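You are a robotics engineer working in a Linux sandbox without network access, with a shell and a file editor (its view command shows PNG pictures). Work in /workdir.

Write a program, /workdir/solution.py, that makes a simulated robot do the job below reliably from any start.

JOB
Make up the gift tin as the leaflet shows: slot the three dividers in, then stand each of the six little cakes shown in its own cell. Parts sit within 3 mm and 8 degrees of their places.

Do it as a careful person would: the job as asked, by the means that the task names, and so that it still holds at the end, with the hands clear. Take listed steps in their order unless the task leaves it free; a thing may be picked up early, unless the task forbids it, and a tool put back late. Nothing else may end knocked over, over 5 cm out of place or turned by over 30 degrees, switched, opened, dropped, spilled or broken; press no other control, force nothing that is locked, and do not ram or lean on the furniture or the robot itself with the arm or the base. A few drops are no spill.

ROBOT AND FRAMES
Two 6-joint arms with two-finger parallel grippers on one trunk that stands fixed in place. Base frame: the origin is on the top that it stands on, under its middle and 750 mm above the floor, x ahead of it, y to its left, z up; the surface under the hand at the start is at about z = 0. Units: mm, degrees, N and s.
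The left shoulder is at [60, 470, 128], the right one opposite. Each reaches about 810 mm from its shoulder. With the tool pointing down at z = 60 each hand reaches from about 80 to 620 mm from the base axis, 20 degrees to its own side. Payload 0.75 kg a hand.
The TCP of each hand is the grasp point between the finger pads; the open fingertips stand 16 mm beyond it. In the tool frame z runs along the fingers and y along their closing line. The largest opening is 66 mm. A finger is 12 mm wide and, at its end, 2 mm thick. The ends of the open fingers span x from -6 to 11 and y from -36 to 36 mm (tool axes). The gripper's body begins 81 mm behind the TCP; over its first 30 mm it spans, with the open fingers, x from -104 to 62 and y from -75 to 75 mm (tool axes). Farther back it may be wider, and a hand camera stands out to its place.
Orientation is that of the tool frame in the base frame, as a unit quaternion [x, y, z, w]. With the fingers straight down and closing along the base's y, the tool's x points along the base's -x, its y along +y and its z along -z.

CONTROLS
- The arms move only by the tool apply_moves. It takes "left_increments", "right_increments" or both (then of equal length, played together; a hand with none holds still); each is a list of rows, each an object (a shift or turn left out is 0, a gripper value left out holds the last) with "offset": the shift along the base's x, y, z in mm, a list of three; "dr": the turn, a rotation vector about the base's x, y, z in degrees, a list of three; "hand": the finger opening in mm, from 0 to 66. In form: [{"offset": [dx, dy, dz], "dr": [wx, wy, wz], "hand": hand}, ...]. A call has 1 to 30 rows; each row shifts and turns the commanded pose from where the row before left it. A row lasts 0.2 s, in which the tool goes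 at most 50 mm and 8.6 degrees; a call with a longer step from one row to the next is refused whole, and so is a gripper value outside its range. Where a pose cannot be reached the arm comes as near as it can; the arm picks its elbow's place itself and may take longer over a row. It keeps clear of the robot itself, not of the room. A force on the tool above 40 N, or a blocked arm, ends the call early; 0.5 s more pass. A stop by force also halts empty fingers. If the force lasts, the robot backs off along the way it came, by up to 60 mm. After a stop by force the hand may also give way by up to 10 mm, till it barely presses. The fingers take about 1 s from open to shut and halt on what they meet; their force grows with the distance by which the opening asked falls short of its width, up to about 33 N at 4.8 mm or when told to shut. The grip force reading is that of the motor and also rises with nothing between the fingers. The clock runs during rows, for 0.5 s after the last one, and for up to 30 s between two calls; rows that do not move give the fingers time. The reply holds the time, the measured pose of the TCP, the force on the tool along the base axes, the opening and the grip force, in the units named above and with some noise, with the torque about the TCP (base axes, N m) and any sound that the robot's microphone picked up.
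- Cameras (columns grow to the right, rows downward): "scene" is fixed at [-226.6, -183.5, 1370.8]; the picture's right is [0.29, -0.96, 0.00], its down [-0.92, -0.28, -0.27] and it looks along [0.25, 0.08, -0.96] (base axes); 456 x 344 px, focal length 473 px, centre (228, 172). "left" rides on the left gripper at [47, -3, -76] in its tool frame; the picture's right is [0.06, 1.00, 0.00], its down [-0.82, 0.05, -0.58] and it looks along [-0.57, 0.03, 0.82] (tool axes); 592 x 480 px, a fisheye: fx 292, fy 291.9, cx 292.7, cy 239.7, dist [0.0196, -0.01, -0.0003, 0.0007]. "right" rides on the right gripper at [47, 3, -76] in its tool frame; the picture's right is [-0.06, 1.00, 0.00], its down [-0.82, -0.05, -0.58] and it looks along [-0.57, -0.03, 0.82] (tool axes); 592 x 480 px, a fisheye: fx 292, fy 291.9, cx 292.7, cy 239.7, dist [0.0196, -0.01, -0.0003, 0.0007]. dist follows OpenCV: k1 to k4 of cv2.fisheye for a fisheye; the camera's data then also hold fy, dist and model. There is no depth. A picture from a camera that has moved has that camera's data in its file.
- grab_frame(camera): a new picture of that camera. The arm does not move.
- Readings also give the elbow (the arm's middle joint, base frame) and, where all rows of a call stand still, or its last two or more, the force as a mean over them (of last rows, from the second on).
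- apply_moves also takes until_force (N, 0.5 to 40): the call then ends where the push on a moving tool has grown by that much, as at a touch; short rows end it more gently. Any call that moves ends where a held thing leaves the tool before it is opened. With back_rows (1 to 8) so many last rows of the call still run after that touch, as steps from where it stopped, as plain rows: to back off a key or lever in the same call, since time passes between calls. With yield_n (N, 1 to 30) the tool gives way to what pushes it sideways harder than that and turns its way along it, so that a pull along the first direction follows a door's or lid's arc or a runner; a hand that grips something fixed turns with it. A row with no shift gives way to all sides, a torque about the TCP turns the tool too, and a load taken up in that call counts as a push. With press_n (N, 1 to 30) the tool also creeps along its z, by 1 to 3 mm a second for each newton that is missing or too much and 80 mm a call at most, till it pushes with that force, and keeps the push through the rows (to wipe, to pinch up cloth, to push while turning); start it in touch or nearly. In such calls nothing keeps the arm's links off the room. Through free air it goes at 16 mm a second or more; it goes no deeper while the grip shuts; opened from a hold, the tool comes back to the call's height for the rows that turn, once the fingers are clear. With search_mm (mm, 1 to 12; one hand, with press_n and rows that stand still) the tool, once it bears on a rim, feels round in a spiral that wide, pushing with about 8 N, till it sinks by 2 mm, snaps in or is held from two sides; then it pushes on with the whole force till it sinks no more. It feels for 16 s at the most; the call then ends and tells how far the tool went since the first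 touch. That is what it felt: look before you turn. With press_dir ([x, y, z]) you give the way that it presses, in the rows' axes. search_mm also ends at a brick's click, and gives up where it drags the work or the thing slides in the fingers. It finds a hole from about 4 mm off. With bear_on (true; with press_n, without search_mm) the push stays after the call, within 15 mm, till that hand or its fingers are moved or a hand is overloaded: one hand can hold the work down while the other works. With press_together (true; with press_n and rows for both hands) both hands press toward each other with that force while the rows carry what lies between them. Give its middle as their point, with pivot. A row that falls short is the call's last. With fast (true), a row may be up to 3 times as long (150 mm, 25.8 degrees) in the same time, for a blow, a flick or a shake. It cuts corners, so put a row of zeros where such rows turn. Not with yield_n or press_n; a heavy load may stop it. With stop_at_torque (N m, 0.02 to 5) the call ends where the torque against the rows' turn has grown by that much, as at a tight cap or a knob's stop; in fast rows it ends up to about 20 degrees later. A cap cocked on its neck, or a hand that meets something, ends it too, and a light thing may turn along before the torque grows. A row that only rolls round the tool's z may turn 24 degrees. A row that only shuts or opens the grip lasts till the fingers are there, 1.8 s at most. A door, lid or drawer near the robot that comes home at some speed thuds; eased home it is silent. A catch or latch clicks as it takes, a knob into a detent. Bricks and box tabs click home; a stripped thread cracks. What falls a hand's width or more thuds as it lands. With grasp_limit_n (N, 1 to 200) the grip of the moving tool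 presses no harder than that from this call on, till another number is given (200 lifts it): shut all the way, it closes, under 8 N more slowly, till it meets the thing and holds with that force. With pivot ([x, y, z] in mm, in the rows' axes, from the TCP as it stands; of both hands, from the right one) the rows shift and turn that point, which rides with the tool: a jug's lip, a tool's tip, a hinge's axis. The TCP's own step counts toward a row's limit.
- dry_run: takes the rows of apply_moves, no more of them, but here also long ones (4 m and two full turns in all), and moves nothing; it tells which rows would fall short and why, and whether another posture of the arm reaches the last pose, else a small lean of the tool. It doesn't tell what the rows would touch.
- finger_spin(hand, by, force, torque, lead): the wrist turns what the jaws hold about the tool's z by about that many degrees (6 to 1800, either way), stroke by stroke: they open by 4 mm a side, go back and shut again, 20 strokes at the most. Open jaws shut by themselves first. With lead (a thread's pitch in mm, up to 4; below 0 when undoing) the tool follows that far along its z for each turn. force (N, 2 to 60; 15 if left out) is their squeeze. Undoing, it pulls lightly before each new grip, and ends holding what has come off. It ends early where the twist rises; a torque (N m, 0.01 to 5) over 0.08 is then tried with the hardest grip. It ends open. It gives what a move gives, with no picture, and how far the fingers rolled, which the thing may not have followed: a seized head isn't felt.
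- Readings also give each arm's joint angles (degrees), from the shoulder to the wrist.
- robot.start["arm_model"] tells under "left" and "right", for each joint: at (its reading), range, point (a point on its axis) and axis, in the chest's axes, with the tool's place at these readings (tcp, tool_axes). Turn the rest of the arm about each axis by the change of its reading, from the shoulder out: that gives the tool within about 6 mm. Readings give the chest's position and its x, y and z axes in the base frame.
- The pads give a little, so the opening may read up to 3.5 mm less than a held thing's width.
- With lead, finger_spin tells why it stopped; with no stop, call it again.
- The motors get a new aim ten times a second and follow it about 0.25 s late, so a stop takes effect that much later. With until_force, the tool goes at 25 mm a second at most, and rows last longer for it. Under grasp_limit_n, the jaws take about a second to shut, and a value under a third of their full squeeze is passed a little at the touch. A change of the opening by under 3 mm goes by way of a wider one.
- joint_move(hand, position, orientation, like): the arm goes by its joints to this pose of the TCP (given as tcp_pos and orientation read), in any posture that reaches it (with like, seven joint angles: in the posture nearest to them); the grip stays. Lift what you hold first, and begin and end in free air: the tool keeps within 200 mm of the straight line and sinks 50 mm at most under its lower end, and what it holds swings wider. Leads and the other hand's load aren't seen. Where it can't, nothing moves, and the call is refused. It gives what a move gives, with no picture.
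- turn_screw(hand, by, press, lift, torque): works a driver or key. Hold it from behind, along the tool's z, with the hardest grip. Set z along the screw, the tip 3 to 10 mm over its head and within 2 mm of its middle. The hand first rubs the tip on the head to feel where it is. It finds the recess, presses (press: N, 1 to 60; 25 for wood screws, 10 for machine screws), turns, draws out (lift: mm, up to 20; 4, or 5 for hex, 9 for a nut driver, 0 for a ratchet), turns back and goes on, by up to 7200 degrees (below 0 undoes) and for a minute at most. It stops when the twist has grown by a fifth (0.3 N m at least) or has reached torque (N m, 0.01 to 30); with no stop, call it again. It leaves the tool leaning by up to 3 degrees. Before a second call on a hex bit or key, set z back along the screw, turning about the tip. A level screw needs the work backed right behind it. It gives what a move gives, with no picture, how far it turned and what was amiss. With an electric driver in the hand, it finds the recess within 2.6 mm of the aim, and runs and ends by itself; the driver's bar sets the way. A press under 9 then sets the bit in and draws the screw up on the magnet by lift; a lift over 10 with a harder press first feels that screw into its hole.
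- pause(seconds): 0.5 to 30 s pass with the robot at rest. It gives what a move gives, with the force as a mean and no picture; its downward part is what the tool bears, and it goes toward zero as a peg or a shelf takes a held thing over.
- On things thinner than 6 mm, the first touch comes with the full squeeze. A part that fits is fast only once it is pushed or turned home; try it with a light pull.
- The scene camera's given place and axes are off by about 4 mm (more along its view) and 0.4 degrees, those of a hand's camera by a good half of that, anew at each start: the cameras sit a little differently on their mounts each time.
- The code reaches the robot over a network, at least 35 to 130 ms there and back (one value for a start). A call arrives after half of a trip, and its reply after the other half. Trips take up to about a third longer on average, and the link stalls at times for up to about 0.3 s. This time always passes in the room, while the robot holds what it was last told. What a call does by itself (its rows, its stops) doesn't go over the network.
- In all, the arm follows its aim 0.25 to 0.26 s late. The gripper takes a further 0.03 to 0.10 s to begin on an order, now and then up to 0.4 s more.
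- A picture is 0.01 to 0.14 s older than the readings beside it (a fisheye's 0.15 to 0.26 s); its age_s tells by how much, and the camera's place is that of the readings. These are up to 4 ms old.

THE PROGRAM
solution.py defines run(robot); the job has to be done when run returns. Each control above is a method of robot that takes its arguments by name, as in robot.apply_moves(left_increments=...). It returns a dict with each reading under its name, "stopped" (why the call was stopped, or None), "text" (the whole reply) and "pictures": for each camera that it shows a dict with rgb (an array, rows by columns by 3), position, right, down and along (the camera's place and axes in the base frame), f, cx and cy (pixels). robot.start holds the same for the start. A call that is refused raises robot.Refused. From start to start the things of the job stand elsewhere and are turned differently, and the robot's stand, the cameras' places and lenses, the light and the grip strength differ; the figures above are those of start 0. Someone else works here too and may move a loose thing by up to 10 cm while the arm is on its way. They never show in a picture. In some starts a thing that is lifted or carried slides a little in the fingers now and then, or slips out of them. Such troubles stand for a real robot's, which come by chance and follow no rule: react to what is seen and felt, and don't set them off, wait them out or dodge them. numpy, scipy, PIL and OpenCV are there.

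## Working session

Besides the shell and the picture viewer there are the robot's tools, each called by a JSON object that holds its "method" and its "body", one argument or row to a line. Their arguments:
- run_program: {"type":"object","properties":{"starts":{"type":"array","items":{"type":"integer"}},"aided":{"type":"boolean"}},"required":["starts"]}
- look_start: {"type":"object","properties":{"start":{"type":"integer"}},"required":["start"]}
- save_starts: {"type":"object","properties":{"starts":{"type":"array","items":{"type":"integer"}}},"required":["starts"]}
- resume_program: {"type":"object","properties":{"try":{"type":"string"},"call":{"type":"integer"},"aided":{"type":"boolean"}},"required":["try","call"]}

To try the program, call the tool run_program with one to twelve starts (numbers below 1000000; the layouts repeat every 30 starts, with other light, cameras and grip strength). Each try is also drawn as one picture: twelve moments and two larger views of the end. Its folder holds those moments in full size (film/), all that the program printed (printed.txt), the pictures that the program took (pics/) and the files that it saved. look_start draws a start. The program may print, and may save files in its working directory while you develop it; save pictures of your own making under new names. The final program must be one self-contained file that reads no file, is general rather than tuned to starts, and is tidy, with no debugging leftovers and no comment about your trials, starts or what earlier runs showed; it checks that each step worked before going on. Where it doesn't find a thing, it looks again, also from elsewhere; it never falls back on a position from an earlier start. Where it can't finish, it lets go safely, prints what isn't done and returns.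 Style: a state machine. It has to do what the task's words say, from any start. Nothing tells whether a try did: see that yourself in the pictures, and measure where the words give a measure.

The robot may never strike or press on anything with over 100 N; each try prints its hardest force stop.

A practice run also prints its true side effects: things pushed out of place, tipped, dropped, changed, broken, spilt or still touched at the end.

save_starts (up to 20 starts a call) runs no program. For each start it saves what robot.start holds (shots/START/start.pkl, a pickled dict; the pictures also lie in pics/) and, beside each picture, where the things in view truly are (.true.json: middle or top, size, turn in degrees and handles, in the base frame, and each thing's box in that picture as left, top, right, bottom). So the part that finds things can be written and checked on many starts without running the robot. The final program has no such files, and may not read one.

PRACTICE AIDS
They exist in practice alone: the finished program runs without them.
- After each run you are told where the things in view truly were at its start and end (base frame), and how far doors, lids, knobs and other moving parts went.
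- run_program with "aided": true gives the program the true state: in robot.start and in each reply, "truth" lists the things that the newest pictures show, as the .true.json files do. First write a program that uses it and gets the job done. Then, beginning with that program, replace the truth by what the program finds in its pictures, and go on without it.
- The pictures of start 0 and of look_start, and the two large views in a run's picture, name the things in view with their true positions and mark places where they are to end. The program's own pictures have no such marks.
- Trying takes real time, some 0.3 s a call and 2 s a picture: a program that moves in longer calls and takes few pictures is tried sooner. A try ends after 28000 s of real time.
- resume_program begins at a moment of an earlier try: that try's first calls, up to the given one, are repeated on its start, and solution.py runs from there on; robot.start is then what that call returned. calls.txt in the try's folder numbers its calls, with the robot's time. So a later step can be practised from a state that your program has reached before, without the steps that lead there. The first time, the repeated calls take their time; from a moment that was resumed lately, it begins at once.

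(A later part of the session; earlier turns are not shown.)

```bash
cd /workdir && cat src/45_parts.py src/50_scene.py
```

```text
# ---------------------------------------------------------------- the parts

# The fingers come with one of the gapes beyond the part's width, shut with a force in N, and let go by a gape again.
# They are sure to have the part if they stay farther apart than felt. A part is set anew unless its misfit is
# under good_fit, or in the final check under fair_fit.
Handling = namedtuple("Handling", "gapes force felt release good_fit fair_fit")


class Part:
    """A loose thing with its pose, None while unknown, and its place in the tin, None if it stays out."""

    def __init__(self, name, body, points, width):
        self.name, self.body, self.points, self.width = name, body, points, width
        self.pose = self.place = None
        self.placed = self.was_placed = False
        self.spins = (0, 180)  # turns about its z after which it looks the same

    @property
    def solid(self):
        return self.body.carried_by(self.pose)


class Divider(Part):
    """Its x runs along it and its z up."""

    handling = Handling(gapes=(26, 14), force=200, felt=0.5, release=12, good_fit=2.6, fair_fit=5)

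    def __init__(self, name, length, place):
        body = Solid(Pose(), np.array([length / 2, 1.1, 13]))
        super().__init__(name, body, body.skin(14), 2)
        self.length, self.place = length, place

    def outline(self, eye):
        edges = []
        for one, two in itertools.combinations([X, Y, Z, -X, -Y, -Z], 2):
            middle, along = (one + two) * self.body.half, np.cross(one, two) * (self.body.half - 0.8)
            if one @ two == 0 and ((eye - middle) @ one) * ((eye - middle) @ two) < 0:
                line = middle - along, middle + along, one + two
                edges.append(straight_edges([line], gold_edge, 3 if along[0] else 1.2, gap=2))
        return edges

    def guesses(self, view):
        gold = cv2.morphologyEx((is_card(view.smooth) * view.usable > 0.5).astype(np.uint8), cv2.MORPH_CLOSE, disc(5))
        for contour in cv2.findContours(gold, cv2.RETR_EXTERNAL, cv2.CHAIN_APPROX_NONE)[0]:
            flat = view.at_height(contour[:, 0], 27)[:, :2].astype(np.float32)
            middle, sides, yaw = cv2.minAreaRect(flat)
            whole = view.shows(contour + ring(3, 0, 8)[:, :2]).all()
            if whole and abs(max(sides) - self.length) < 22 and min(sides) < 40:
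                yield Pose((*middle, BOARD_TOP + 13), turn(Z * (yaw + 90 * (sides[0] < sides[1]))))

    def fit(self, views, start, screens, prior, reaches):
        match = match_edges([view.sighting(self.outline, start.moved, screens) for view in views], prior, reaches)
        trace('  divider', match.x, match.found, match.sought)
        return match.share / 0.45, start.moved(match.x)

    def find(self, views, start, screens, supports):
        return self.fit(views, start, screens, spread(6, 6, 1.5, 1, 1, 4), (16, 10, 6, 4, 3))

    def track(self, views, start, screens, supports):
        return self.fit(views, start, screens, spread(2, 3, 0.4, 0.3, 0.3, 1.5), (14, 8, 4, 3))

    def track_held(self, views, start, screens, rise):
        return self.fit(views, start, screens, spread(3, 0.4, 2.5 * rise, 0.5, 3, 0.6), (14, 8, 4, 3))

    def misfit(self, goal):
        """The farthest that an end is from its place."""
        ends = goal.to_local(self.pose.to_world(np.outer((-0.5, 0.5), X * self.length)))
        return np.linalg.norm((np.abs(ends) - X * self.length / 2) * (1, 1, 0.75), axis=1).max()

    def grips(self):
        """Tool poses in the divider's frame, each with its awkwardness."""
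        return [(abs(along) / 40 + abs(lean) / 15, pointing_down((along, 0, 3), yaw, lean) @ Pose(-TIP))
                for along in (0, -22, 22, -32, 32, -55, 55) for yaw in (0, 180) for lean in (0, -10, 10, -20, 20)
                if abs(along) < self.length / 3]


def lathe(profile):
    return np.vstack([ring(radius, height - CAKE_MIDDLE) for radius, height in profile])


def cap(radius, centre, lowest):
    return [(radius * math.cos(angle), centre + radius * math.sin(angle)) for angle in np.radians(range(lowest, 91, 13))]


def zigzag():
    """The piping on a fondant, in pixels of half a millimetre."""
    along = np.linspace(-10.3, 10.3, 300)
    curve = np.c_[-8.5 * np.sin(along * np.pi / 4.55), along]
    spots = lattice(np.arange(-9, 9.1, 0.5), np.arange(-10.5, 10.6, 0.5))
    return np.exp(-np.square(spots[:, :, None] - curve).sum(-1).min(-1) / 1.5).astype(np.float32)


CAKE_MIDDLE = 16.0  # a cake's origin, over its bottom
CUP = lathe([(13.5, 0), (17, 11.5)])
BALL = lathe(cap(16, 19.2, -27))
DOME = lathe([(15.7, 11.5)] + cap(15.75, 16.3, -1))
MACARON = lathe([(16.3, 11.5), (16.3, 27), (14.5, 30), (11, 31.5)])
FONDANT = np.vstack([lathe([(8, 11.5), (8, 28.5), (6, 30.7)])[::2] + (x, y, 0) for x in (-6, 6) for y in (-6, 6)])
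ZIGZAG = zigzag()

# Colours are (log red/green, log blue/green): as printed on the leaflet, and as iced, with its leeway.
Flavour = namedtuple("Flavour", "shape printed colour leeway brightness")
FLAVOURS = {
    "pink fondant": Flavour(FONDANT, (0.26, 0.1), (0.29, 0.12), (0.2, 0.16), (55, 400)),
    "lemon fondant": Flavour(FONDANT, (0.05, -0.69), (0.07, -1.15), (0.2, 0.52), (45, 400)),
    "chocolate truffle": Flavour(BALL, (0.21, -0.1), (0.36, -0.22), (0.125, 0.16), (20, 125)),
    "coconut ball": Flavour(BALL, (-0.06, -0.08), (-0.07, -0.03), (0.08, 0.06), (80, 400)),
    "green macaron": Flavour(MACARON, (-0.32, -0.66), (-0.32, -0.62), (0.17, 0.3), (45, 400)),
    "purple macaron": Flavour(MACARON, (0.2, 0.45), (0.23, 0.56), (0.2, 0.26), (45, 400)),
    "raspberry dome": Flavour(DOME, (0.86, 0.07), (1.15, 0.05), (0.62, 0.55), (35, 400)),
    "apricot dome": Flavour(DOME, (0.42, -0.7), (0.46, -0.9), (0.24, 0.46), (45, 400)),
}


class Crop:
    """The part of a view around a place, resampled in mm on a plane that faces the camera."""

    GRID = lattice(*2 * [np.linspace(-30, 30, 51)], [0])[:, :, 0]
    DIRECTIONS = ring(1, 0)[:, :2]
    REACHES = (DIRECTIONS @ GRID[..., :2].reshape(-1, 2).T).astype(np.float32)

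    def __init__(self, view, place, screens):
        self.frame = facing(place, view.camera.p - place)
        self.distance = math.dist(view.camera.p, place)
        grid = self.frame.to_world(self.GRID)
        self.rgb = cv2.GaussianBlur(view.sample(view.project(grid)), (0, 0), 0.6)
        self.open = view.sees(grid, screens)
        self.cluttered = hidden(screens, view.camera.p, 2 * grid - view.camera.p)

    def silhouette(self, points, softness):
        """How much of each spot the convex hull of the points covers."""
        local = self.frame.to_local(points)
        flat = local[:, :2] / (1 - local[:, 2:] / self.distance)
        beyond = (self.REACHES - (flat @ self.DIRECTIONS.T).max(0)[:, None].astype(np.float32)).max(0)
        return ramp(beyond, softness, -softness).reshape(self.open.shape)


class Cake(Part):
    """Its z runs from the paper cup to the top; a fondant's piped strokes run along its x."""

    handling = Handling(gapes=(18, 10, 5), force=4, felt=18, release=5, good_fit=1.9, fair_fit=2.3)
    LEANS = (0, -15, 15, -30, 25, 35, -45, -55)
    HELD_AT = TIP - Z * 4.5

    def __init__(self, name):
        self.flavour = FLAVOURS[name]
        shape = self.flavour.shape
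        self.square = shape is FONDANT
        self.glossy = self.square or shape is DOME
        super().__init__(name, Solid(Pose(), (17, 17, 16), True), np.vstack([CUP, shape]), 30 if self.square else 34)
        if not self.square:
            self.spins = range(0, 360, 15)

    def coloured(self, rgb):
        r, b, v = chroma(rgb)
        (red, blue), (red_leeway, blue_leeway), (dimmest, brightest) = self.flavour[2:]
        off = np.hypot((r - red) / red_leeway, (b - blue) / blue_leeway)
        return ramp(off, 1.25, 0.85) * ramp(v, 0.8 * dimmest, dimmest) * ramp(v, 1.15 * brightest, brightest)

    def guesses(self, view):
        icing = cv2.morphologyEx((self.coloured(view.smooth) * view.usable > 0.5).astype(np.uint8), cv2.MORPH_OPEN, disc(3))
        _, _, stats, centres = cv2.connectedComponentsWithStats(cv2.morphologyEx(icing, cv2.MORPH_CLOSE, disc(7)))
        for pixels, place in zip(stats[1:, cv2.CC_STAT_AREA], view.at_height(centres[1:], 25)):
            if 100 < pixels * (math.dist(place, view.camera.p) / view.focal[0]) ** 2 < 1400:
                yield Pose(place)

    def evidence(self, crop):
        """Where the crop shows this cake's icing and where icing or a paper cup, and how much that counts."""
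        icing = ndimage.grey_opening(self.coloured(crop.rgb), 3)
        whole = ndimage.grey_opening(np.maximum(icing, is_cup(crop.rgb)), 2)
        decoration = disc(3 if self.flavour.shape is BALL else 7)
        icing, whole = (cv2.morphologyEx(layer, cv2.MORPH_CLOSE, decoration) for layer in (icing, whole))
        weight = crop.open * np.clip(whole + is_board(crop.rgb) + is_wood(crop.rgb) + crop.cluttered, 0.3, 1)
        return (icing, whole), (weight, weight * (1 - crop.cluttered * ramp(whole - icing, 0, 0.2)))

    def draw(self, crop, pose, softness):
        """The evidence that the cake would give in this pose."""
        icing, cup = (crop.silhouette(pose.to_world(points), softness) for points in (self.flavour.shape, CUP))
        from_above = crop.frame.R[:, 2] @ pose.R[:, 2] > 0
        return np.array([icing if from_above else icing * (1 - cup), np.minimum(icing + cup, 1)])

    def fit(self, crops, start, supports, free=False):
        """Shift a pose, and if free also turn it, till the cake looks as the crops show it and rests on something."""
        seen, weights = np.swapaxes([self.evidence(crop) for crop in crops], 0, 1)
        steps = np.eye(6)[[True, True, True, free, free, self.square]]
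        feet = self.points if free or start.tilt > 1 else -CAKE_MIDDLE * Z[None]

        def misses(x, softness):
            pose = start.moved(x @ steps)
            miss = (np.array([self.draw(crop, pose, softness) for crop in crops]) - seen) * weights
            miss[:, 1] *= np.where(miss[:, 1] > 0, 1.2, 0.8)  # other things are dark too
            return np.r_[miss.ravel(), x / 12, 5 * clearance(supports, pose.to_world(feet)) if supports else x / 2]

        x = np.zeros(len(steps))
        for softness in (5, 4, 4, 3, 3, 2, 2, 1.5, 1.5):
            miss = misses(x, softness)
            slopes = np.array([misses(x + step, softness) - miss for step in np.eye(len(x)) / 10]) * 10
            x -= np.linalg.solve(slopes @ slopes.T, slopes @ miss)
        pose = start.moved(x @ steps)
        drawn = np.array([self.draw(crop, pose, 1.5) * crop.open for crop in crops])
        iced = (drawn * seen)[:, 0].sum() / (drawn[:, 0].sum() + 10)
        return (1 - np.square(misses(x, 1.5)).sum() / (drawn.sum() + 1)) * min(2 * iced, 1) / 0.7, pose

    def icing_edge(self, inside, outside):
        """Glossy icing loses its colour at the rim, but still stands out against the cup."""
        darker = brighter(outside, inside)
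        return np.maximum(self.coloured(inside) * np.maximum(1 - self.coloured(outside), darker),
                          darker * is_cup(outside) * self.glossy)

    def outline(self, eye):
        points = self.flavour.shape
        local = facing(eye, -eye).to_local(points)
        hull = points[cv2.convexHull(np.float32(local[:, :2] / local[:, 2:]), returnPoints=False)[:, 0]]
        return [straight_edges(zip(hull, np.roll(hull, 1, 0), hull), self.icing_edge, 1)]

    def fit_outline(self, views, start, screens, rise, reaches):
        """Fit the rim of the icing. The cake may be off in height by about rise, and squeezed out of shape."""
        def place(x):
            return start.shifted(x[:3]).spun(x[3])

        def squeezed(x):
            return place(x) @ Pose(R=np.diag(1 + np.r_[x[4:], 0] / 100))

        prior = spread(2, 2, rise, 3, 5, 5) if self.square else spread(2, 2, rise, 0.01, 3, 3)
        match = match_edges([view.sighting(self.outline, squeezed, screens) for view in views], prior, reaches)
        trace('  outline', match.x, match.found, match.sought)
        return match.share / 0.3, place(match.x)

    def sharpened(self, views, pose, expected, screens):
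        """Improve an upright pose by the rim of the icing, which is also sought where the cake was expected."""
        if pose.tilt > 1:
            return pose
        pose = self.turned_to_piping(views, pose) if self.square else pose
        starts = pose, Pose((*expected.p[:2], pose.p[2]), pose.R)
        return max((1.4, pose), *(self.fit_outline(views, start, screens, 0.2, (7, 4, 3)) for start in starts), key=first)[1]

    def find(self, views, start, screens, supports):
        crops = [Crop(view, start.p, screens) for view in views]
        quality, pose = max((self.fit(crops, Pose(start.p).spun(yaw), supports) for yaw in (0, 45)[:1 + self.square]), key=first)
        benefit = 0.043 + 0.05 * np.mean([crop.cluttered for crop in crops]) ** 2
        fits = [(quality + benefit, self.sharpened(views, pose, start, screens))]
        if quality + benefit < 1.4:
            lying = [Pose(start.p, turn(Z * yaw) @ turn(Y * 95)) for yaw in range(0, 360, 90)]
            fits += [self.fit(crops, guess, supports, free=True) for guess in [pose] + lying]
        trace('  cake', self.name, len(views), *(f'{0.7 * q:.3f}/{p.tilt:.0f}' for q, p in fits))
        return max(fits, key=first)

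    def track(self, views, start, screens, supports):
        quality, pose = self.fit([Crop(view, start.p, screens) for view in views], start, supports)
        return quality, self.sharpened(views, Pose(pose.p, start.R), start, screens)

    def track_held(self, views, start, screens, rise):
        return self.fit_outline(views, start, screens, rise, (16, 8, 4, 3))

    def turned_to_piping(self, views, pose):
        top = lattice(*2 * [np.arange(-15, 15.1, 0.5)], [14.5])[:, :, 0]

        def likeness(yaw):
            faces = (view.sample(view.project(pose.spun(yaw).to_world(top)))[..., 1] for view in views)
            return sum(np.abs(cv2.matchTemplate(face, ZIGZAG, cv2.TM_CCOEFF_NORMED)).max() ** 2 for face in faces)

        rough = max(range(-90, 90, 6), key=likeness)
        return pose.spun(max(range(rough - 4, rough + 5), key=likeness))

    def misfit(self, goal):
        """The distance from its place, or the like for a turn: 8 degrees count as 3 mm."""
        off = goal.inverse() @ self.pose
        twist = wrap(heading(off.R[:, 0]), 180) * self.square
        return max(np.linalg.norm(off.p), math.hypot(twist, off.tilt) * 3 / 8)

    def grips(self):
        """Tool poses in the cake's frame, each with its awkwardness.

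        A soft fondant is held by its paper cup, and a tipped cake across its axis.
        """
        tipped = self.pose.tilt > 5
        level = Pose(self.pose.to_world(-3.5 * Z * self.square)).spun(heading(self.pose.R[:, 2 if tipped else 0]))
        for yaw, lean in itertools.product(range(0, 360, 15), self.LEANS):
            grip = self.pose.inverse() @ level @ pointing_down((0, 0, 0), yaw, lean) @ Pose(-self.HELD_AT)
            cornerwise = abs(wrap(heading(grip.R[:, 1]), 90)) * self.square
            if cornerwise < 20 or tipped:
                yield abs(lean) / 25 + cornerwise / 5 + (3 * (yaw % 90 > 0) + (yaw % 180 > 0)) * tipped, grip


# ---------------------------------------------------------------- the scene

class Scene:
    """What is known of where things are. The board, as first seen, fixes the frame."""

    def __init__(self, robot):
        readings = dict(robot.start)
        self.robot = robot
        self.arms = [Arm(robot, side, readings) for side in ("left", "right")]
        self.board = self.tin = self.leaflet = None
        self.tin_doubt = spread(4, 4, 3)
        self.stand = Pose()
        self.dividers = [Divider("long divider", 176, LONG_SLOT)] + [Divider("short divider", 117, slot) for slot in SHORT_SLOTS]
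        self.cakes = [Cake(name) for name in FLAVOURS]
        self.clips = {}

    def other(self, arm):
        return self.arms[arm is self.arms[0]]

    def arms_by_nearness(self, place):
        return sorted(self.arms, key=lambda arm: math.dist(arm.linkage.shoulder, place))

    def furniture(self):
        """The stand, the arms' bases, and the leaflet or, till it is found, all the room that it may take."""
        leaflets = [self.leaflet] if self.leaflet else [self.board @ Pose((BOARD_HALF[0], y, 0)) for y in (-400, 0, 400)]
        groups = [(STAND, self.stand)] + [(LEAFLET, pose) for pose in leaflets]
        groups += [(ARM_BASE, Pose(arm.linkage.shoulder * (1, 1, 0))) for arm in self.arms]
        return [solid.carried_by(pose) for solids, pose in groups for solid in solids]

    def parts(self, but=None):
        return [part for part in self.dividers + self.cakes if part.pose and part is not but]

    def screens(self, but=None):
        """All that stands on the table or the board."""
        tin = [solid.carried_by(self.tin) for solid in [TIN_BASE] + TIN_WALLS]
        return self.furniture() + tin + [part.solid for part in self.parts(but)]

    def solids(self, but=None):
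        return [*ROOM, BOARD.carried_by(self.board), *self.clips.values()] + self.screens(but)

    def overview(self):
        return View(self.robot.grab_frame(camera="scene")["pictures"]["scene"])

    def find_board(self, view):
        _, board = view.find_pattern([(is_board(view.smooth) - is_wood(view.smooth), (0, 0), BOARD_HALF)],
                                     (270, 0, BOARD_TOP), 300, range(-45, 46, 3), 8)
        match = match_edges([view.sighting(board_outline, board.slid)], spread(15, 15, 3), (12, 6, 3))
        if match.share > 0.3:
            self.board = board.slid(match.x)
        return match.share > 0.3

    def find_tin(self, view):
        rgb = view.smooth
        green = is_tin(rgb) * ramp(chroma(rgb)[0], -0.12, -0.2)
        score, tin = view.find_pattern([(is_lining(rgb) * ramp(rgb.max(-1), 100, 130) - 4 * green, (0, 0), (50, 80)),
                                        (5 * green - is_board(rgb) - is_wood(rgb), (0, 0), (64, 93))],
                                       self.board.p + Z * 22, 130, range(-90, 90, 5), 3)
        if score > 0.9:
            self.move_tin(tin)
            self.tin_doubt = spread(4, 4, 3)
        return score > 0.9

    def find_stand(self, views):
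        match = match_edges([view.sighting(stand_outline, lambda x: Pose((*x, 0))) for view in views], spread(8, 8), (20, 10, 5, 3))
        self.stand = Pose((*match.x, 0))
        trace('stand', match.x, match.found, match.sought)

    def find_leaflet(self, views):
        paper = is_paper(views[-1].smooth) - is_wood(views[-1].smooth) - is_board(views[-1].smooth)
        score, foot = views[-1].find_pattern([(paper, (12, 0), (8, SHEET_HALF)), (-paper, (-8, 0), (8, SHEET_HALF))],
                                             self.board.to_world(X * 170), 220, range(-20, 21, 2))
        match = match_edges([view.sighting(lambda eye: [SHEET_EDGES], lambda x: foot.slid(x) @ SHEET) for view in views],
                            spread(10, 20, 3), (30, 20, 10, 5, 3))
        trace('leaflet', score, foot, match.x, match.found, match.sought)
        if score > 1.2 and match.share > 0.6:
            self.leaflet = foot.slid(match.x)

    def read_panel(self, view):
        """The cakes that the leaflet shows in the six cells, or None if they can't be told."""
        shown = []
        for cell in CELLS:
            spots = (np.vstack([ring(radius, 0) for radius in (5, 8, 11)]) + cell.p * (1, 1, 0)) * PANEL_SCALE
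            pixels = view.project((self.leaflet @ PANEL).to_world(spots))
            colours = view.sample(pixels)
            colour = chroma(np.median(colours[colours.sum(1) >= np.median(colours.sum(1))], 0))[:2]
            off, cake = min(((math.dist(colour, cake.flavour.printed), cake) for cake in self.cakes), key=first)
            trace('  panel', cake.name, off)
            if off > 0.22 or cake in shown or not view.shows(pixels).all():
                return None
            shown.append(cake)
        return shown

    def look(self, *arms):
        """Take a picture with each hand, and learn from them where the hands and the tin truly are."""
        views = [arm.photograph() for arm in arms]
        tools = [arm.pose for arm in arms]
        blocks = [np.arange(6) + 3 + 6 * k for k in range(len(arms))]
        for arm in self.arms:
            if arm.held:
                arm.held.pose = arm.load
        screens = self.furniture() + [part.solid for part in self.parts()]

        def sightings(arm, view, tool, block):
            def seen(x):
                return (tool.nudged(x[block]) @ arm.mount).inverse()

            arm.mask_gripper(view)
            view.screens = self.other(arm).solids()
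            return [Sighting(view, board_outline, lambda x: seen(x) @ self.board, screens),
                    Sighting(view, tin_outline, lambda x: seen(x) @ self.tin.slid(x), screens)]

        prior = linalg.block_diag(self.tin_doubt, *(arm.calibration.doubt(arm.joints) for arm in arms))
        unsure = np.sqrt(np.diag(prior).max())
        match = match_edges(sum(map(sightings, arms, views, tools, blocks), []), prior,
                            (45, 30, 15, 6, 3) if unsure > 3.5 else (16, 8, 4, 3))
        trace('look', ''.join(a.side[0] for a in arms), match.x, match.found, match.sought)
        if match.found[1::2].sum() < 0.2 * match.sought[1::2].sum() - 10:
            raise TinMoved("the tin is not where it was")
        self.move_tin(self.tin.slid(match.x))
        self.tin_doubt = np.linalg.inv(match.information + match.stiffness)[:3, :3] + spread(0.2, 0.2, 0.08)
        for arm, view, tool, block in zip(arms, views, tools, blocks):
            information, pull = match.about(block)
            true = tool.nudged(match.x[block])
            arm.calibration.learn(arm.joints, information, pull + information @ (true.step_from(arm.reading) - match.x[block]))
            view.camera = true @ arm.mount
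        return views

    def move_tin(self, pose):
        for part in self.parts():
            if part.placed:
                part.pose = pose @ self.tin.inverse() @ part.pose
        self.tin = pose

    def locate(self, part, views):
        """Find a part in the views, where it was or else anywhere. It is lost if it should be seen and isn't."""
        screens = self.screens(part)

        def showing(pose):
            return [view for view in views if math.dist(view.camera.p, pose.p) < 420
                    and view.sees(pose.to_world(part.points), screens).mean() > 0.6]

        def fitted(pose):
            return part.find(showing(pose), pose, screens, self.solids(part))

        if part.pose and not showing(part.pose):
            return
        fits = [fitted(part.pose) if part.pose else (0, None)]
        taken = [other.pose for other in self.parts(part)]
        guesses = itertools.chain(*map(part.guesses, views), [self.tin @ part.place] if part.was_placed else [])
        for guess in guesses if fits[0][0] < 1.15 else []:
            if all(math.dist(guess.p, pose.p) > 15 for pose in taken) and math.dist(guess.p, self.board.p) < 500 and showing(guess):
                fits.append(fitted(guess))
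                taken.append(guess)
        quality, pose = max(fits, key=first)
        if part.pose or pose: trace(' locate', part.name, part.pose, '->', pose, float(quality))
        part.pose = pose if quality > 1 else None

    def locate_loose(self, views, but=None):
        for part in self.dividers + self.cakes:
            if not part.placed and part is not but:
                self.locate(part, views)

    def misfit(self, part):
        return part.misfit(self.tin @ part.place)

    def track(self, part, views):
        """Follow a part through a small move; tells whether it was found."""
        quality, pose = part.track(views, part.pose, self.screens(part), self.solids(part))
        trace(' track', part.name, pose, pose.step_from(part.pose), quality)
        if quality > 1:
            part.pose = pose
        return quality > 1

    def measure_hold(self, arm, *watchers, standing_at=None):
        """See how the held part sits in the fingers now; tells whether it was seen there."""
        part, views = arm.held, self.look(arm, *watchers)
        start = Pose((*arm.load.p[:2], standing_at or arm.load.p[2]), arm.load.R)
        trace('STANDS' if standing_at else 'HELD', part.name, arm.opening)
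        quality, pose = part.track_held(views, start, self.screens(part), 0.3 if standing_at else 1.2)
        trace(' track', part.name, pose, pose.step_from(arm.load), quality)
        if quality > 1:
            arm.grip = pose.inverse() @ arm.pose
        part.pose = arm.load
        return quality > 1
```

```bash
cd /workdir && cat src/70_job.py src/dev_head.py src/dev_main.py
```

```text
# ---------------------------------------------------------------- the job

class State(Enum):
    PREPARE = auto()
    SURVEY = auto()
    READ_LEAFLET = auto()
    NEXT_PART = auto()
    FIND = auto()
    CHECK_FIT = auto()
    CHOOSE_GRIP = auto()
    PICK = auto()
    CARRY = auto()
    SLOT_IN = auto()
    SET_DOWN = auto()
    RELEASE = auto()
    FINAL_CHECK = auto()
    RECOVER = auto()
    FIND_TIN = auto()
    GIVE_UP = auto()
    FINISH = auto()
    DONE = auto()


def from_slant(angle):
    """Rates the direction to a camera by how far it is from so many degrees off the vertical."""
    return lambda back: abs(angle_between(back, Z) - angle) / 10


def from_direction(direction):
    return lambda back: angle_between(back, np.array(direction, float)) / 15


class Job:
    """The state machine. Each state is the method of its name and returns the next state."""

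    PATIENCE = 10  # tries and troubles with one part

    def __init__(self, robot):
        self.robot = robot
        self.scene = Scene(robot)
        self.planner = Planner(self.scene)
        self.order = list(self.scene.dividers)
        self.part = self.plan = None
        self.efforts = Counter()
        self.checked = False

    def run(self):
        state = State.PREPARE
        while state is not State.DONE:
            trace('STATE', state.name, self.part and self.part.name)
            try:
                state = getattr(self, state.name.lower())()
            except (Trouble, self.robot.Refused) as trouble:
                print(f"{state.name.lower()}: {trouble}")
                trace('TROUBLE', trouble)
                state = self.after(state, trouble)
        undone = [part.name for part in self.order if not part.placed] + ["the cakes"] * (len(self.order) == 3)
        print("Not done: " + ", ".join(undone) if undone else "The gift tin is made up.")

    def after(self, state, trouble):
        self.efforts[self.part] += 1
        if state in (State.GIVE_UP, State.FINISH):
            return State.FINISH if state is State.GIVE_UP else State.DONE
        if self.efforts[self.part] > self.PATIENCE:
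            return State.GIVE_UP
        if self.part is None:
            return State.PREPARE
        return State.FIND_TIN if isinstance(trouble, TinMoved) else State.RECOVER

    # ---- getting to know the table

    def prepare(self):
        for arm in self.scene.arms:
            arm.line(arm.home, 40)
            if not arm.find_mount(arm.photograph()):
                raise Trouble(f"the {arm.side} camera does not see its fingers")
            arm.mask_gripper(arm.last_view)
        return State.SURVEY

    def survey(self):
        scene = self.scene
        overview = scene.overview()
        if not (scene.find_board(overview) and scene.find_tin(overview)):
            raise Trouble("the board and the tin are not in sight")
        trace('BOARD', scene.board)
        views = []
        for arm in scene.arms:
            side = np.sign(arm.home.p[1])
            self.planner.travel(arm, pointing_down(scene.board.to_world((0, side * 200, 200)), -side * 70, 15))
            views += scene.look(arm)
            arm.gain = views[-1].gain
            self.planner.travel(arm, pointing_down(scene.board.to_world((0, side * 120, 190)), -side * 80))
            views += scene.look(arm)
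            if self.planner.aim(arm, ring(STAND_RADIUS + 10, 20, 12), 280, from_direction((1, side, 1.5))):
                views += scene.look(arm)
            self.planner.park(arm)
        scene.find_stand(views)
        scene.locate_loose(views)
        return State.READ_LEAFLET

    def read_leaflet(self):
        scene, views = self.scene, []
        for y in (40, -100, 180):
            foot = scene.board.to_world(np.linspace((170, y - 260, 0), (170, y + 260, 0), 15))
            views += self.look_at(foot, 260, from_direction((-1, 0, 1)))
            scene.find_leaflet(views)
            if scene.leaflet:
                panel = (scene.leaflet @ PANEL).to_world([cell.p * (1, 1, 0) for cell in CELLS])
                views += self.look_at(panel, 200, from_direction((-1, 0, 0.7)))
                cakes = scene.read_panel(views[-1])
                if cakes:
                    for cake, cell in zip(cakes, CELLS):
                        cake.place = cell
                    self.order += cakes
                    return State.NEXT_PART
        raise Trouble("the leaflet can't be read")

    def look_at(self, points, distance, dislike, but=None):
        """A picture by the nearer hand if it can get there, else by the other one, as a list."""
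        for arm in self.scene.arms_by_nearness(points.mean(0)):
            self.planner.park(self.scene.other(arm))
            if self.planner.aim(arm, points, distance, dislike, but):
                return self.scene.look(arm)
        return []

    # ---- one part after the other

    def next_part(self):
        for self.part in self.order:
            if not self.part.placed:
                return State.FIND
        return State.FINISH if self.checked else State.FINAL_CHECK

    def find(self):
        """Look closely at the part; if it isn't there, search the table outward from where it was."""
        scene, part = self.scene, self.part
        last_seen = (part.pose or scene.board).p
        spots = scene.board.to_world(lattice((-300, -150, 20), range(-340, 341, 170), [20]).reshape(-1, 3))
        spots = sorted((spot for spot in spots if spot[0] > -60), key=lambda spot: math.dist(spot, last_seen))
        for spot in [last_seen] + spots:
            if part.pose and self.inspect(part):
                return State.CHECK_FIT
            scene.locate_loose(self.look_at(spot + ring(110, 0, 12), 270, from_slant(10), part))
        raise Trouble(f"the {part.name} is nowhere to be seen")

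    def inspect(self, part):
        """Measure a part in two close pictures from different sides, a cake in its cell in one from above."""
        scene, views = self.scene, []

        def slant():
            return 45 if isinstance(part, Divider) else 0 if scene.misfit(part) < 6 else 25

        def dislike(back):
            alike = sum(ramp(angle_between(back, view.camera.p - part.pose.p), 45, 0) for view in views)
            return 6 * alike + from_slant(slant())(back) + 3 * abs(back @ part.pose.R[:, 0]) * isinstance(part, Divider)

        for _ in range(4):
            aimed_at = part.pose.p
            views += self.look_at(part.pose.to_world(part.body.skin(40)), 180, dislike, part)
            scene.locate(part, views)
            if not part.pose:
                break
            if math.dist(part.pose.p, aimed_at) > 20:
                views.clear()
            if len(views) >= (2 if slant() else 1):
                scene.locate_loose(views, but=part)
                return True
        return False

    def check_fit(self):
        trace('MISFIT', self.part.name, self.scene.misfit(self.part), (self.scene.tin @ self.part.place).inverse() @ self.part.pose)
        handling = self.part.handling
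        self.part.placed = self.scene.misfit(self.part) < (handling.fair_fit if self.checked else handling.good_fit)
        if self.part.placed:
            return State.NEXT_PART
        self.efforts[self.part] += 1
        return State.CHOOSE_GRIP if self.efforts[self.part] <= self.PATIENCE else State.GIVE_UP

    def choose_grip(self):
        scene, part = self.scene, self.part
        if isinstance(part, Divider):
            scene.clips.setdefault(part, Solid(part.pose.shifted(-Z * part.pose.p[2]), (part.length / 2, 7, 18)))
            self.plan = self.planner.into(part, part.place)
            if not self.plan and part is scene.dividers[1]:
                self.plan = self.planner.into(part, scene.dividers[2].place)  # the other arm takes it on from there
        else:
            self.plan = part.pose.tilt < 5 and self.planner.into(part, part.place) or self.planner.aside(part)
        if not self.plan:
            raise Trouble(f"there is no way to take the {part.name}")
        trace('PLAN', self.plan.arm.side, part.pose @ self.plan.grip, self.plan.opening, self.goal @ self.plan.grip, self.goal)
        return State.PICK

    @property
    def goal(self):
        return self.scene.tin @ self.plan.goal if self.plan.in_tin else self.plan.goal

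    def pick(self):
        scene, part, (arm, grip, opening, source, *_) = self.scene, self.part, self.plan
        self.checked = False
        self.planner.park(scene.other(arm))
        arm.set_fingers(opening)
        self.planner.travel(arm, hovering(part.pose @ grip, HOVER + 15))
        for _ in range(3):
            arm.settle(hovering(part.pose @ grip), 1.5)
            if not scene.track(part, scene.look(arm)) or math.dist(part.pose.p, source.p) > 8:
                raise Trouble(f"the {part.name} is no longer where it was")
            if math.dist(hovering(part.pose @ grip).p, arm.pose.p) < 3:
                break
        arm.settle(part.pose @ grip, 1.2, 6)
        arm.set_fingers(0, part.handling.force)
        trace('GRIP', arm.opening, arm.readings[arm.side + '_grip_force'], (part.pose @ grip).step_from(arm.pose))
        if arm.opening > part.width + 5:
            raise Trouble(f"the fingers met something beside the {part.name}")
        offset = arm.pose.to_local(part.pose.p)
        arm.held, arm.grip = part, Pose((offset[0], grip.inverse().p[1], offset[2]), grip.R.T).inverse()
        return State.CARRY

    def holds(self, arm):
        return arm.opening > self.part.handling.felt or self.scene.measure_hold(arm)

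    def check_hold(self, *arms):
        if not (self.scene.measure_hold(*arms) or self.holds(arms[0])):
            raise Trouble(f"the {self.part.name} is not in the fingers")

    def carry(self):
        arm, part = self.plan.arm, self.part
        arm.line(arm.pose.shifted(Z * max(50 - arm.load.to_world(part.points)[:, 2].min(), 0)), 8)
        if not self.holds(arm):
            raise Trouble(f"the {part.name} did not come along")
        self.planner.travel(arm, Pose((*self.goal.p[:2], 68), self.goal.R) @ arm.grip)
        return State.SLOT_IN if isinstance(part, Divider) else State.SET_DOWN

    def watch(self, pose):
        """Have the free hand watch the held divider at this pose from the side. Returns the arms that see it."""
        arm, part = self.plan.arm, self.part
        other = self.scene.other(arm)
        part.pose = arm.load
        watching = self.planner.aim(other, pose.to_world(part.body.skin(40)), 220,
                                    lambda back: from_slant(50)(back) + 5 * (1 - abs(back @ pose.R[:, 1])), part)
        return (arm, other) if watching else (arm,)

    def align(self, arms, offset, tolerance):
        """Bring the held part to its goal, moved by offset, by sight."""
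        arm = arms[0]
        for attempt in range(5):
            arm.settle(self.goal @ offset @ arm.grip)
            self.check_hold(*arms)
            trace('ALIGN', self.part.misfit(self.goal @ offset), Pose().step_from(self.part.pose.inverse() @ self.goal @ offset))
            if self.part.misfit(self.goal @ offset) < tolerance + 0.2 * attempt:
                return
        raise Trouble(f"the {self.part.name} could not be lined up")

    def slot_in(self):
        """Dip one end into the tin, ease it against the wall there, then lower the other end and push home."""
        arm, part = self.plan.arm, self.part

        def stage(along, height, dip):
            return Pose((along, 0, height), turn(Y * math.degrees(dip / part.length)))

        def go(*where):
            arm.line(self.goal @ stage(*where) @ arm.grip, 2, touching=where[1] < 20)
            trace(' stage', *where, Pose().step_from(arm.load.inverse() @ self.goal @ stage(*where)))
            return self.goal.to_local(arm.load.p)[0]

        arms = self.watch(self.goal @ stage(0, 33, 0))
        self.check_hold(*arms)
        self.align(arms, stage(-1.5, 33, 7), 1.3)
        along = go(-1.5, 24, 7)
        for _ in range(4):
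            if along < 0.2:
                along = go(0.7, 24, 7)
        go(max(along + 0.3, 0.7), 15, 0)
        self.scene.tin_doubt += spread(1, 1, 0.5)
        self.check_hold(*arms)
        trace('DIPPED', part.misfit(self.goal @ stage(0, 15, 0)), Pose().step_from(part.pose.inverse() @ self.goal))
        if part.misfit(self.goal @ stage(0, 15, 0)) > 5:
            raise Trouble(f"the {part.name} caught on the tin")
        go(0, -2, 0)
        return State.RELEASE

    def set_down(self):
        """Lower the part till it stands; lift it a little and try again while it comes down beside its goal."""
        arm = self.plan.arm
        self.check_hold(arm)
        arm.settle(self.goal.shifted(Z * 32) @ arm.grip, 1.5)
        if self.plan.in_tin:
            self.align([arm], Pose(Z * 6), 2)
        for tolerance in (0.9, 1.1, 1.3, 1.5, 1.5):
            arm.settle(self.goal.shifted(Z * 4) @ arm.grip, 1.2)
            for depth in (1, 2, 3):
                if arm.load.p[2] > self.goal.p[2] + 0.4:
                    arm.line(self.goal.shifted(-Z * depth) @ arm.grip, 2, touching=True)
            judged = self.plan.in_tin and self.scene.measure_hold(arm, standing_at=self.goal.p[2])
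            trace('SEATED', arm.load.step_from(self.goal), self.part.misfit(self.goal))
            if not judged or self.part.misfit(self.goal) < tolerance:
                break
        return State.RELEASE

    def release(self):
        arm, part = self.plan.arm, self.part
        arm.set_fingers(part.width + part.handling.release + 12 * (not self.plan.in_tin))
        arm.held = None
        part.pose, part.was_placed = self.goal, self.plan.in_tin
        self.withdraw(arm)
        return State.FIND

    def withdraw(self, arm):
        """Back an empty hand out along its fingers, and open it once it is clear."""
        if arm.pose.to_world(TIP)[2] < 55:
            back = hovering(arm.pose)
            arm.line(back.shifted(Z * max(55 - back.to_world(TIP)[2], 0)), 6)
            self.scene.tin_doubt += spread(1, 1, 0.5)
        arm.set_fingers(OPEN)

    def final_check(self):
        """Look at the whole tin from above; what seems to have moved is looked at closely once more."""
        scene = self.scene
        views = self.look_at(scene.tin.to_world([cell.p for cell in CELLS]), 260, from_slant(0))
        for part in self.order:
            scene.locate(part, views)
            part.placed = bool(views and part.pose) and scene.misfit(part) < part.handling.fair_fit
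            trace('FINAL', part.name, part.pose and scene.misfit(part))
        self.checked = True
        return State.NEXT_PART

    # ---- when something has gone wrong, and the end

    def recover(self):
        for arm in self.scene.arms:
            if arm.held and self.holds(arm):
                return State.CARRY
            self.empty(arm)
        return State.FIND

    def empty(self, arm):
        if arm.held:
            arm.held.pose = Pose((*arm.load.p[:2], 25), arm.load.R)
        arm.held = None
        if arm.opening < OPEN - 3:
            arm.set_fingers(max(arm.opening + 4, self.part.width + self.part.handling.release))
            self.withdraw(arm)

    def find_tin(self):
        scene = self.scene
        for arm in scene.arms:
            arm.line(arm.pose.shifted(Z * max(90 - arm.pose.p[2], 0)))
            self.planner.park(arm)
        if not scene.find_tin(scene.overview()):
            raise TinMoved("the tin is not in sight")
        self.look_at(scene.tin.to_world(TIN_EDGES[0].points[::8]), 260, from_slant(25))
        return State.RECOVER

    def give_up(self):
        """Put a part that is still held back where it was taken."""
        if self.plan and self.plan.arm.held:
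            self.plan = self.plan._replace(goal=self.plan.source, in_tin=False)
            self.carry()
            self.set_down()
            self.release()
        return State.FINISH

    def finish(self):
        for arm in self.scene.arms:
            self.empty(arm)
            if self.scene.tin:
                self.planner.park(arm)
        return State.DONE


def run(robot):
    Job(robot).run()
import pickle as _pickle, time as _time, traceback as _tb
np.set_printoptions(precision=2, suppress=True, linewidth=260)
_DEV = dict(calls=[], views=[], out=None, robot=None, truth={}, now={}, pics=0, snaps=[])
def _fmt(x):
    if isinstance(x, (float, np.floating)): return '%.2f' % x
    if isinstance(x, Pose): return '<%.1f %.1f %.1f y%.1f t%.1f>' % (*x.p, heading(x.R[:, 0]), x.tilt)
    if isinstance(x, np.ndarray): return '[' + ' '.join(('%.1f' if x.dtype.kind == 'f' else '%d') % v for v in x.ravel()) + ']'
    return str(x)
def trace(*a):
    n = _DEV['robot'].n if _DEV['robot'] else 0
    line = '[%d p%d] ' % (n, _DEV['pics']) + ' '.join(map(_fmt, a))
    if _DEV['out']: _DEV['out'].write(line + '\n'); _DEV['out'].flush()
_vinit = View.__init__
def _view_init(s, picture, gain=None):
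    _vinit(s, picture, gain); s.index = picture.get('index')
    if s.index is not None: _DEV['views'].append(s)
View.__init__ = _view_init
_look = Scene.look
def _scene_look(s, *arms):
    views = _look(s, *arms)
    pr = lambda p: p and (p.p, p.R)
    for arm, v in zip(arms, views):
        _DEV['snaps'].append((v.index, dict(board=pr(s.board), tin=pr(s.tin), leaflet=pr(s.leaflet), stand=pr(s.stand), tool=pr(v.camera @ arm.mount.inverse()), opening=arm.opening,
                                            held=arm.held and arm.held.name, grip=pr(arm.grip), parts=[(pr(p.pose), p.placed) for p in s.dividers + s.cakes],
                                            screens=[(pr(x.pose), x.half, x.round) for x in v.screens])))
    return views
Scene.look = _scene_look
class _Rec:
    def __init__(s, robot):
        s._r = robot; s.start = {k: v for k, v in robot.start.items() if k != 'truth'}; s.Refused = robot.Refused; s.n = 0
        _DEV['calls'].append(('start', {}, s._slim(robot.start)))
    def _slim(s, r):
        r = dict(r)
        if r.get('pictures'): r['pictures'] = {c: {k: v for k, v in p.items() if k != 'rgb'} for c, p in r['pictures'].items()}
        return r
    def __getattr__(s, name):
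        if name.startswith('_'): raise AttributeError(name)
        def f(**k):
            s.n += 1
            try:
                r = getattr(s._r, name)(**k)
            except s.Refused as e:
                _DEV['calls'].append((name, k, str(e))); trace('REFUSED', e); raise
            if name == 'grab_frame':
                _DEV['pics'] += 1; r['pictures'][k['camera']]['index'] = _DEV['pics']
            _DEV['calls'].append((name, k, s._slim(r)))
            extra = [l for l in r.get('text', '').split('\n') if not l.startswith(('left_', 'right_', 'time_s', 'chest', 'taken')) and 'joints allow' not in l and l.strip()]
            if extra: trace('TEXT', ' | '.join(extra)[:500])
            for t in r.get('truth') or []:
                if 'size' in t and name == 'grab_frame':
                    key = (t['name'], tuple(t['centre']), t['yaw'], t['tilt'])
                    if key not in _DEV['truth']:
                        _DEV['truth'][key] = 1; trace('   TRUE', t['name'], np.array(t['centre'], int), int(t['yaw']), t['tilt'])
            return {k: v for k, v in r.items() if k != 'truth'}
        return f
def _dev_run(robot, body, save=True):
    _DEV['out'] = _DEV['out'] or open('trace.txt', 'w'); rec = _DEV['robot'] = _Rec(robot)
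    for t in robot.start.get('truth') or []:
        if 'size' in t: _DEV['truth'][(t['name'], tuple(t['centre']), t['yaw'], t['tilt'])] = 1
    t0, c0 = _time.time(), _time.process_time()
    try:
        body(rec)
    except Exception:
        trace(_tb.format_exc()); print(_tb.format_exc()[-900:])
    finally:
        trace('real', _time.time() - t0, 'cpu', _time.process_time() - c0)
        views = {v.index: (v.camera.p, v.camera.R, np.packbits(v.usable), v.gain) for v in _DEV['views']}
        if save: _pickle.dump((_DEV['calls'], views), open('calls.pkl', 'wb')); _pickle.dump(dict(_DEV['snaps']), open('snaps.pkl', 'wb'))
_run = run
def run(robot): _dev_run(robot, _run)
```

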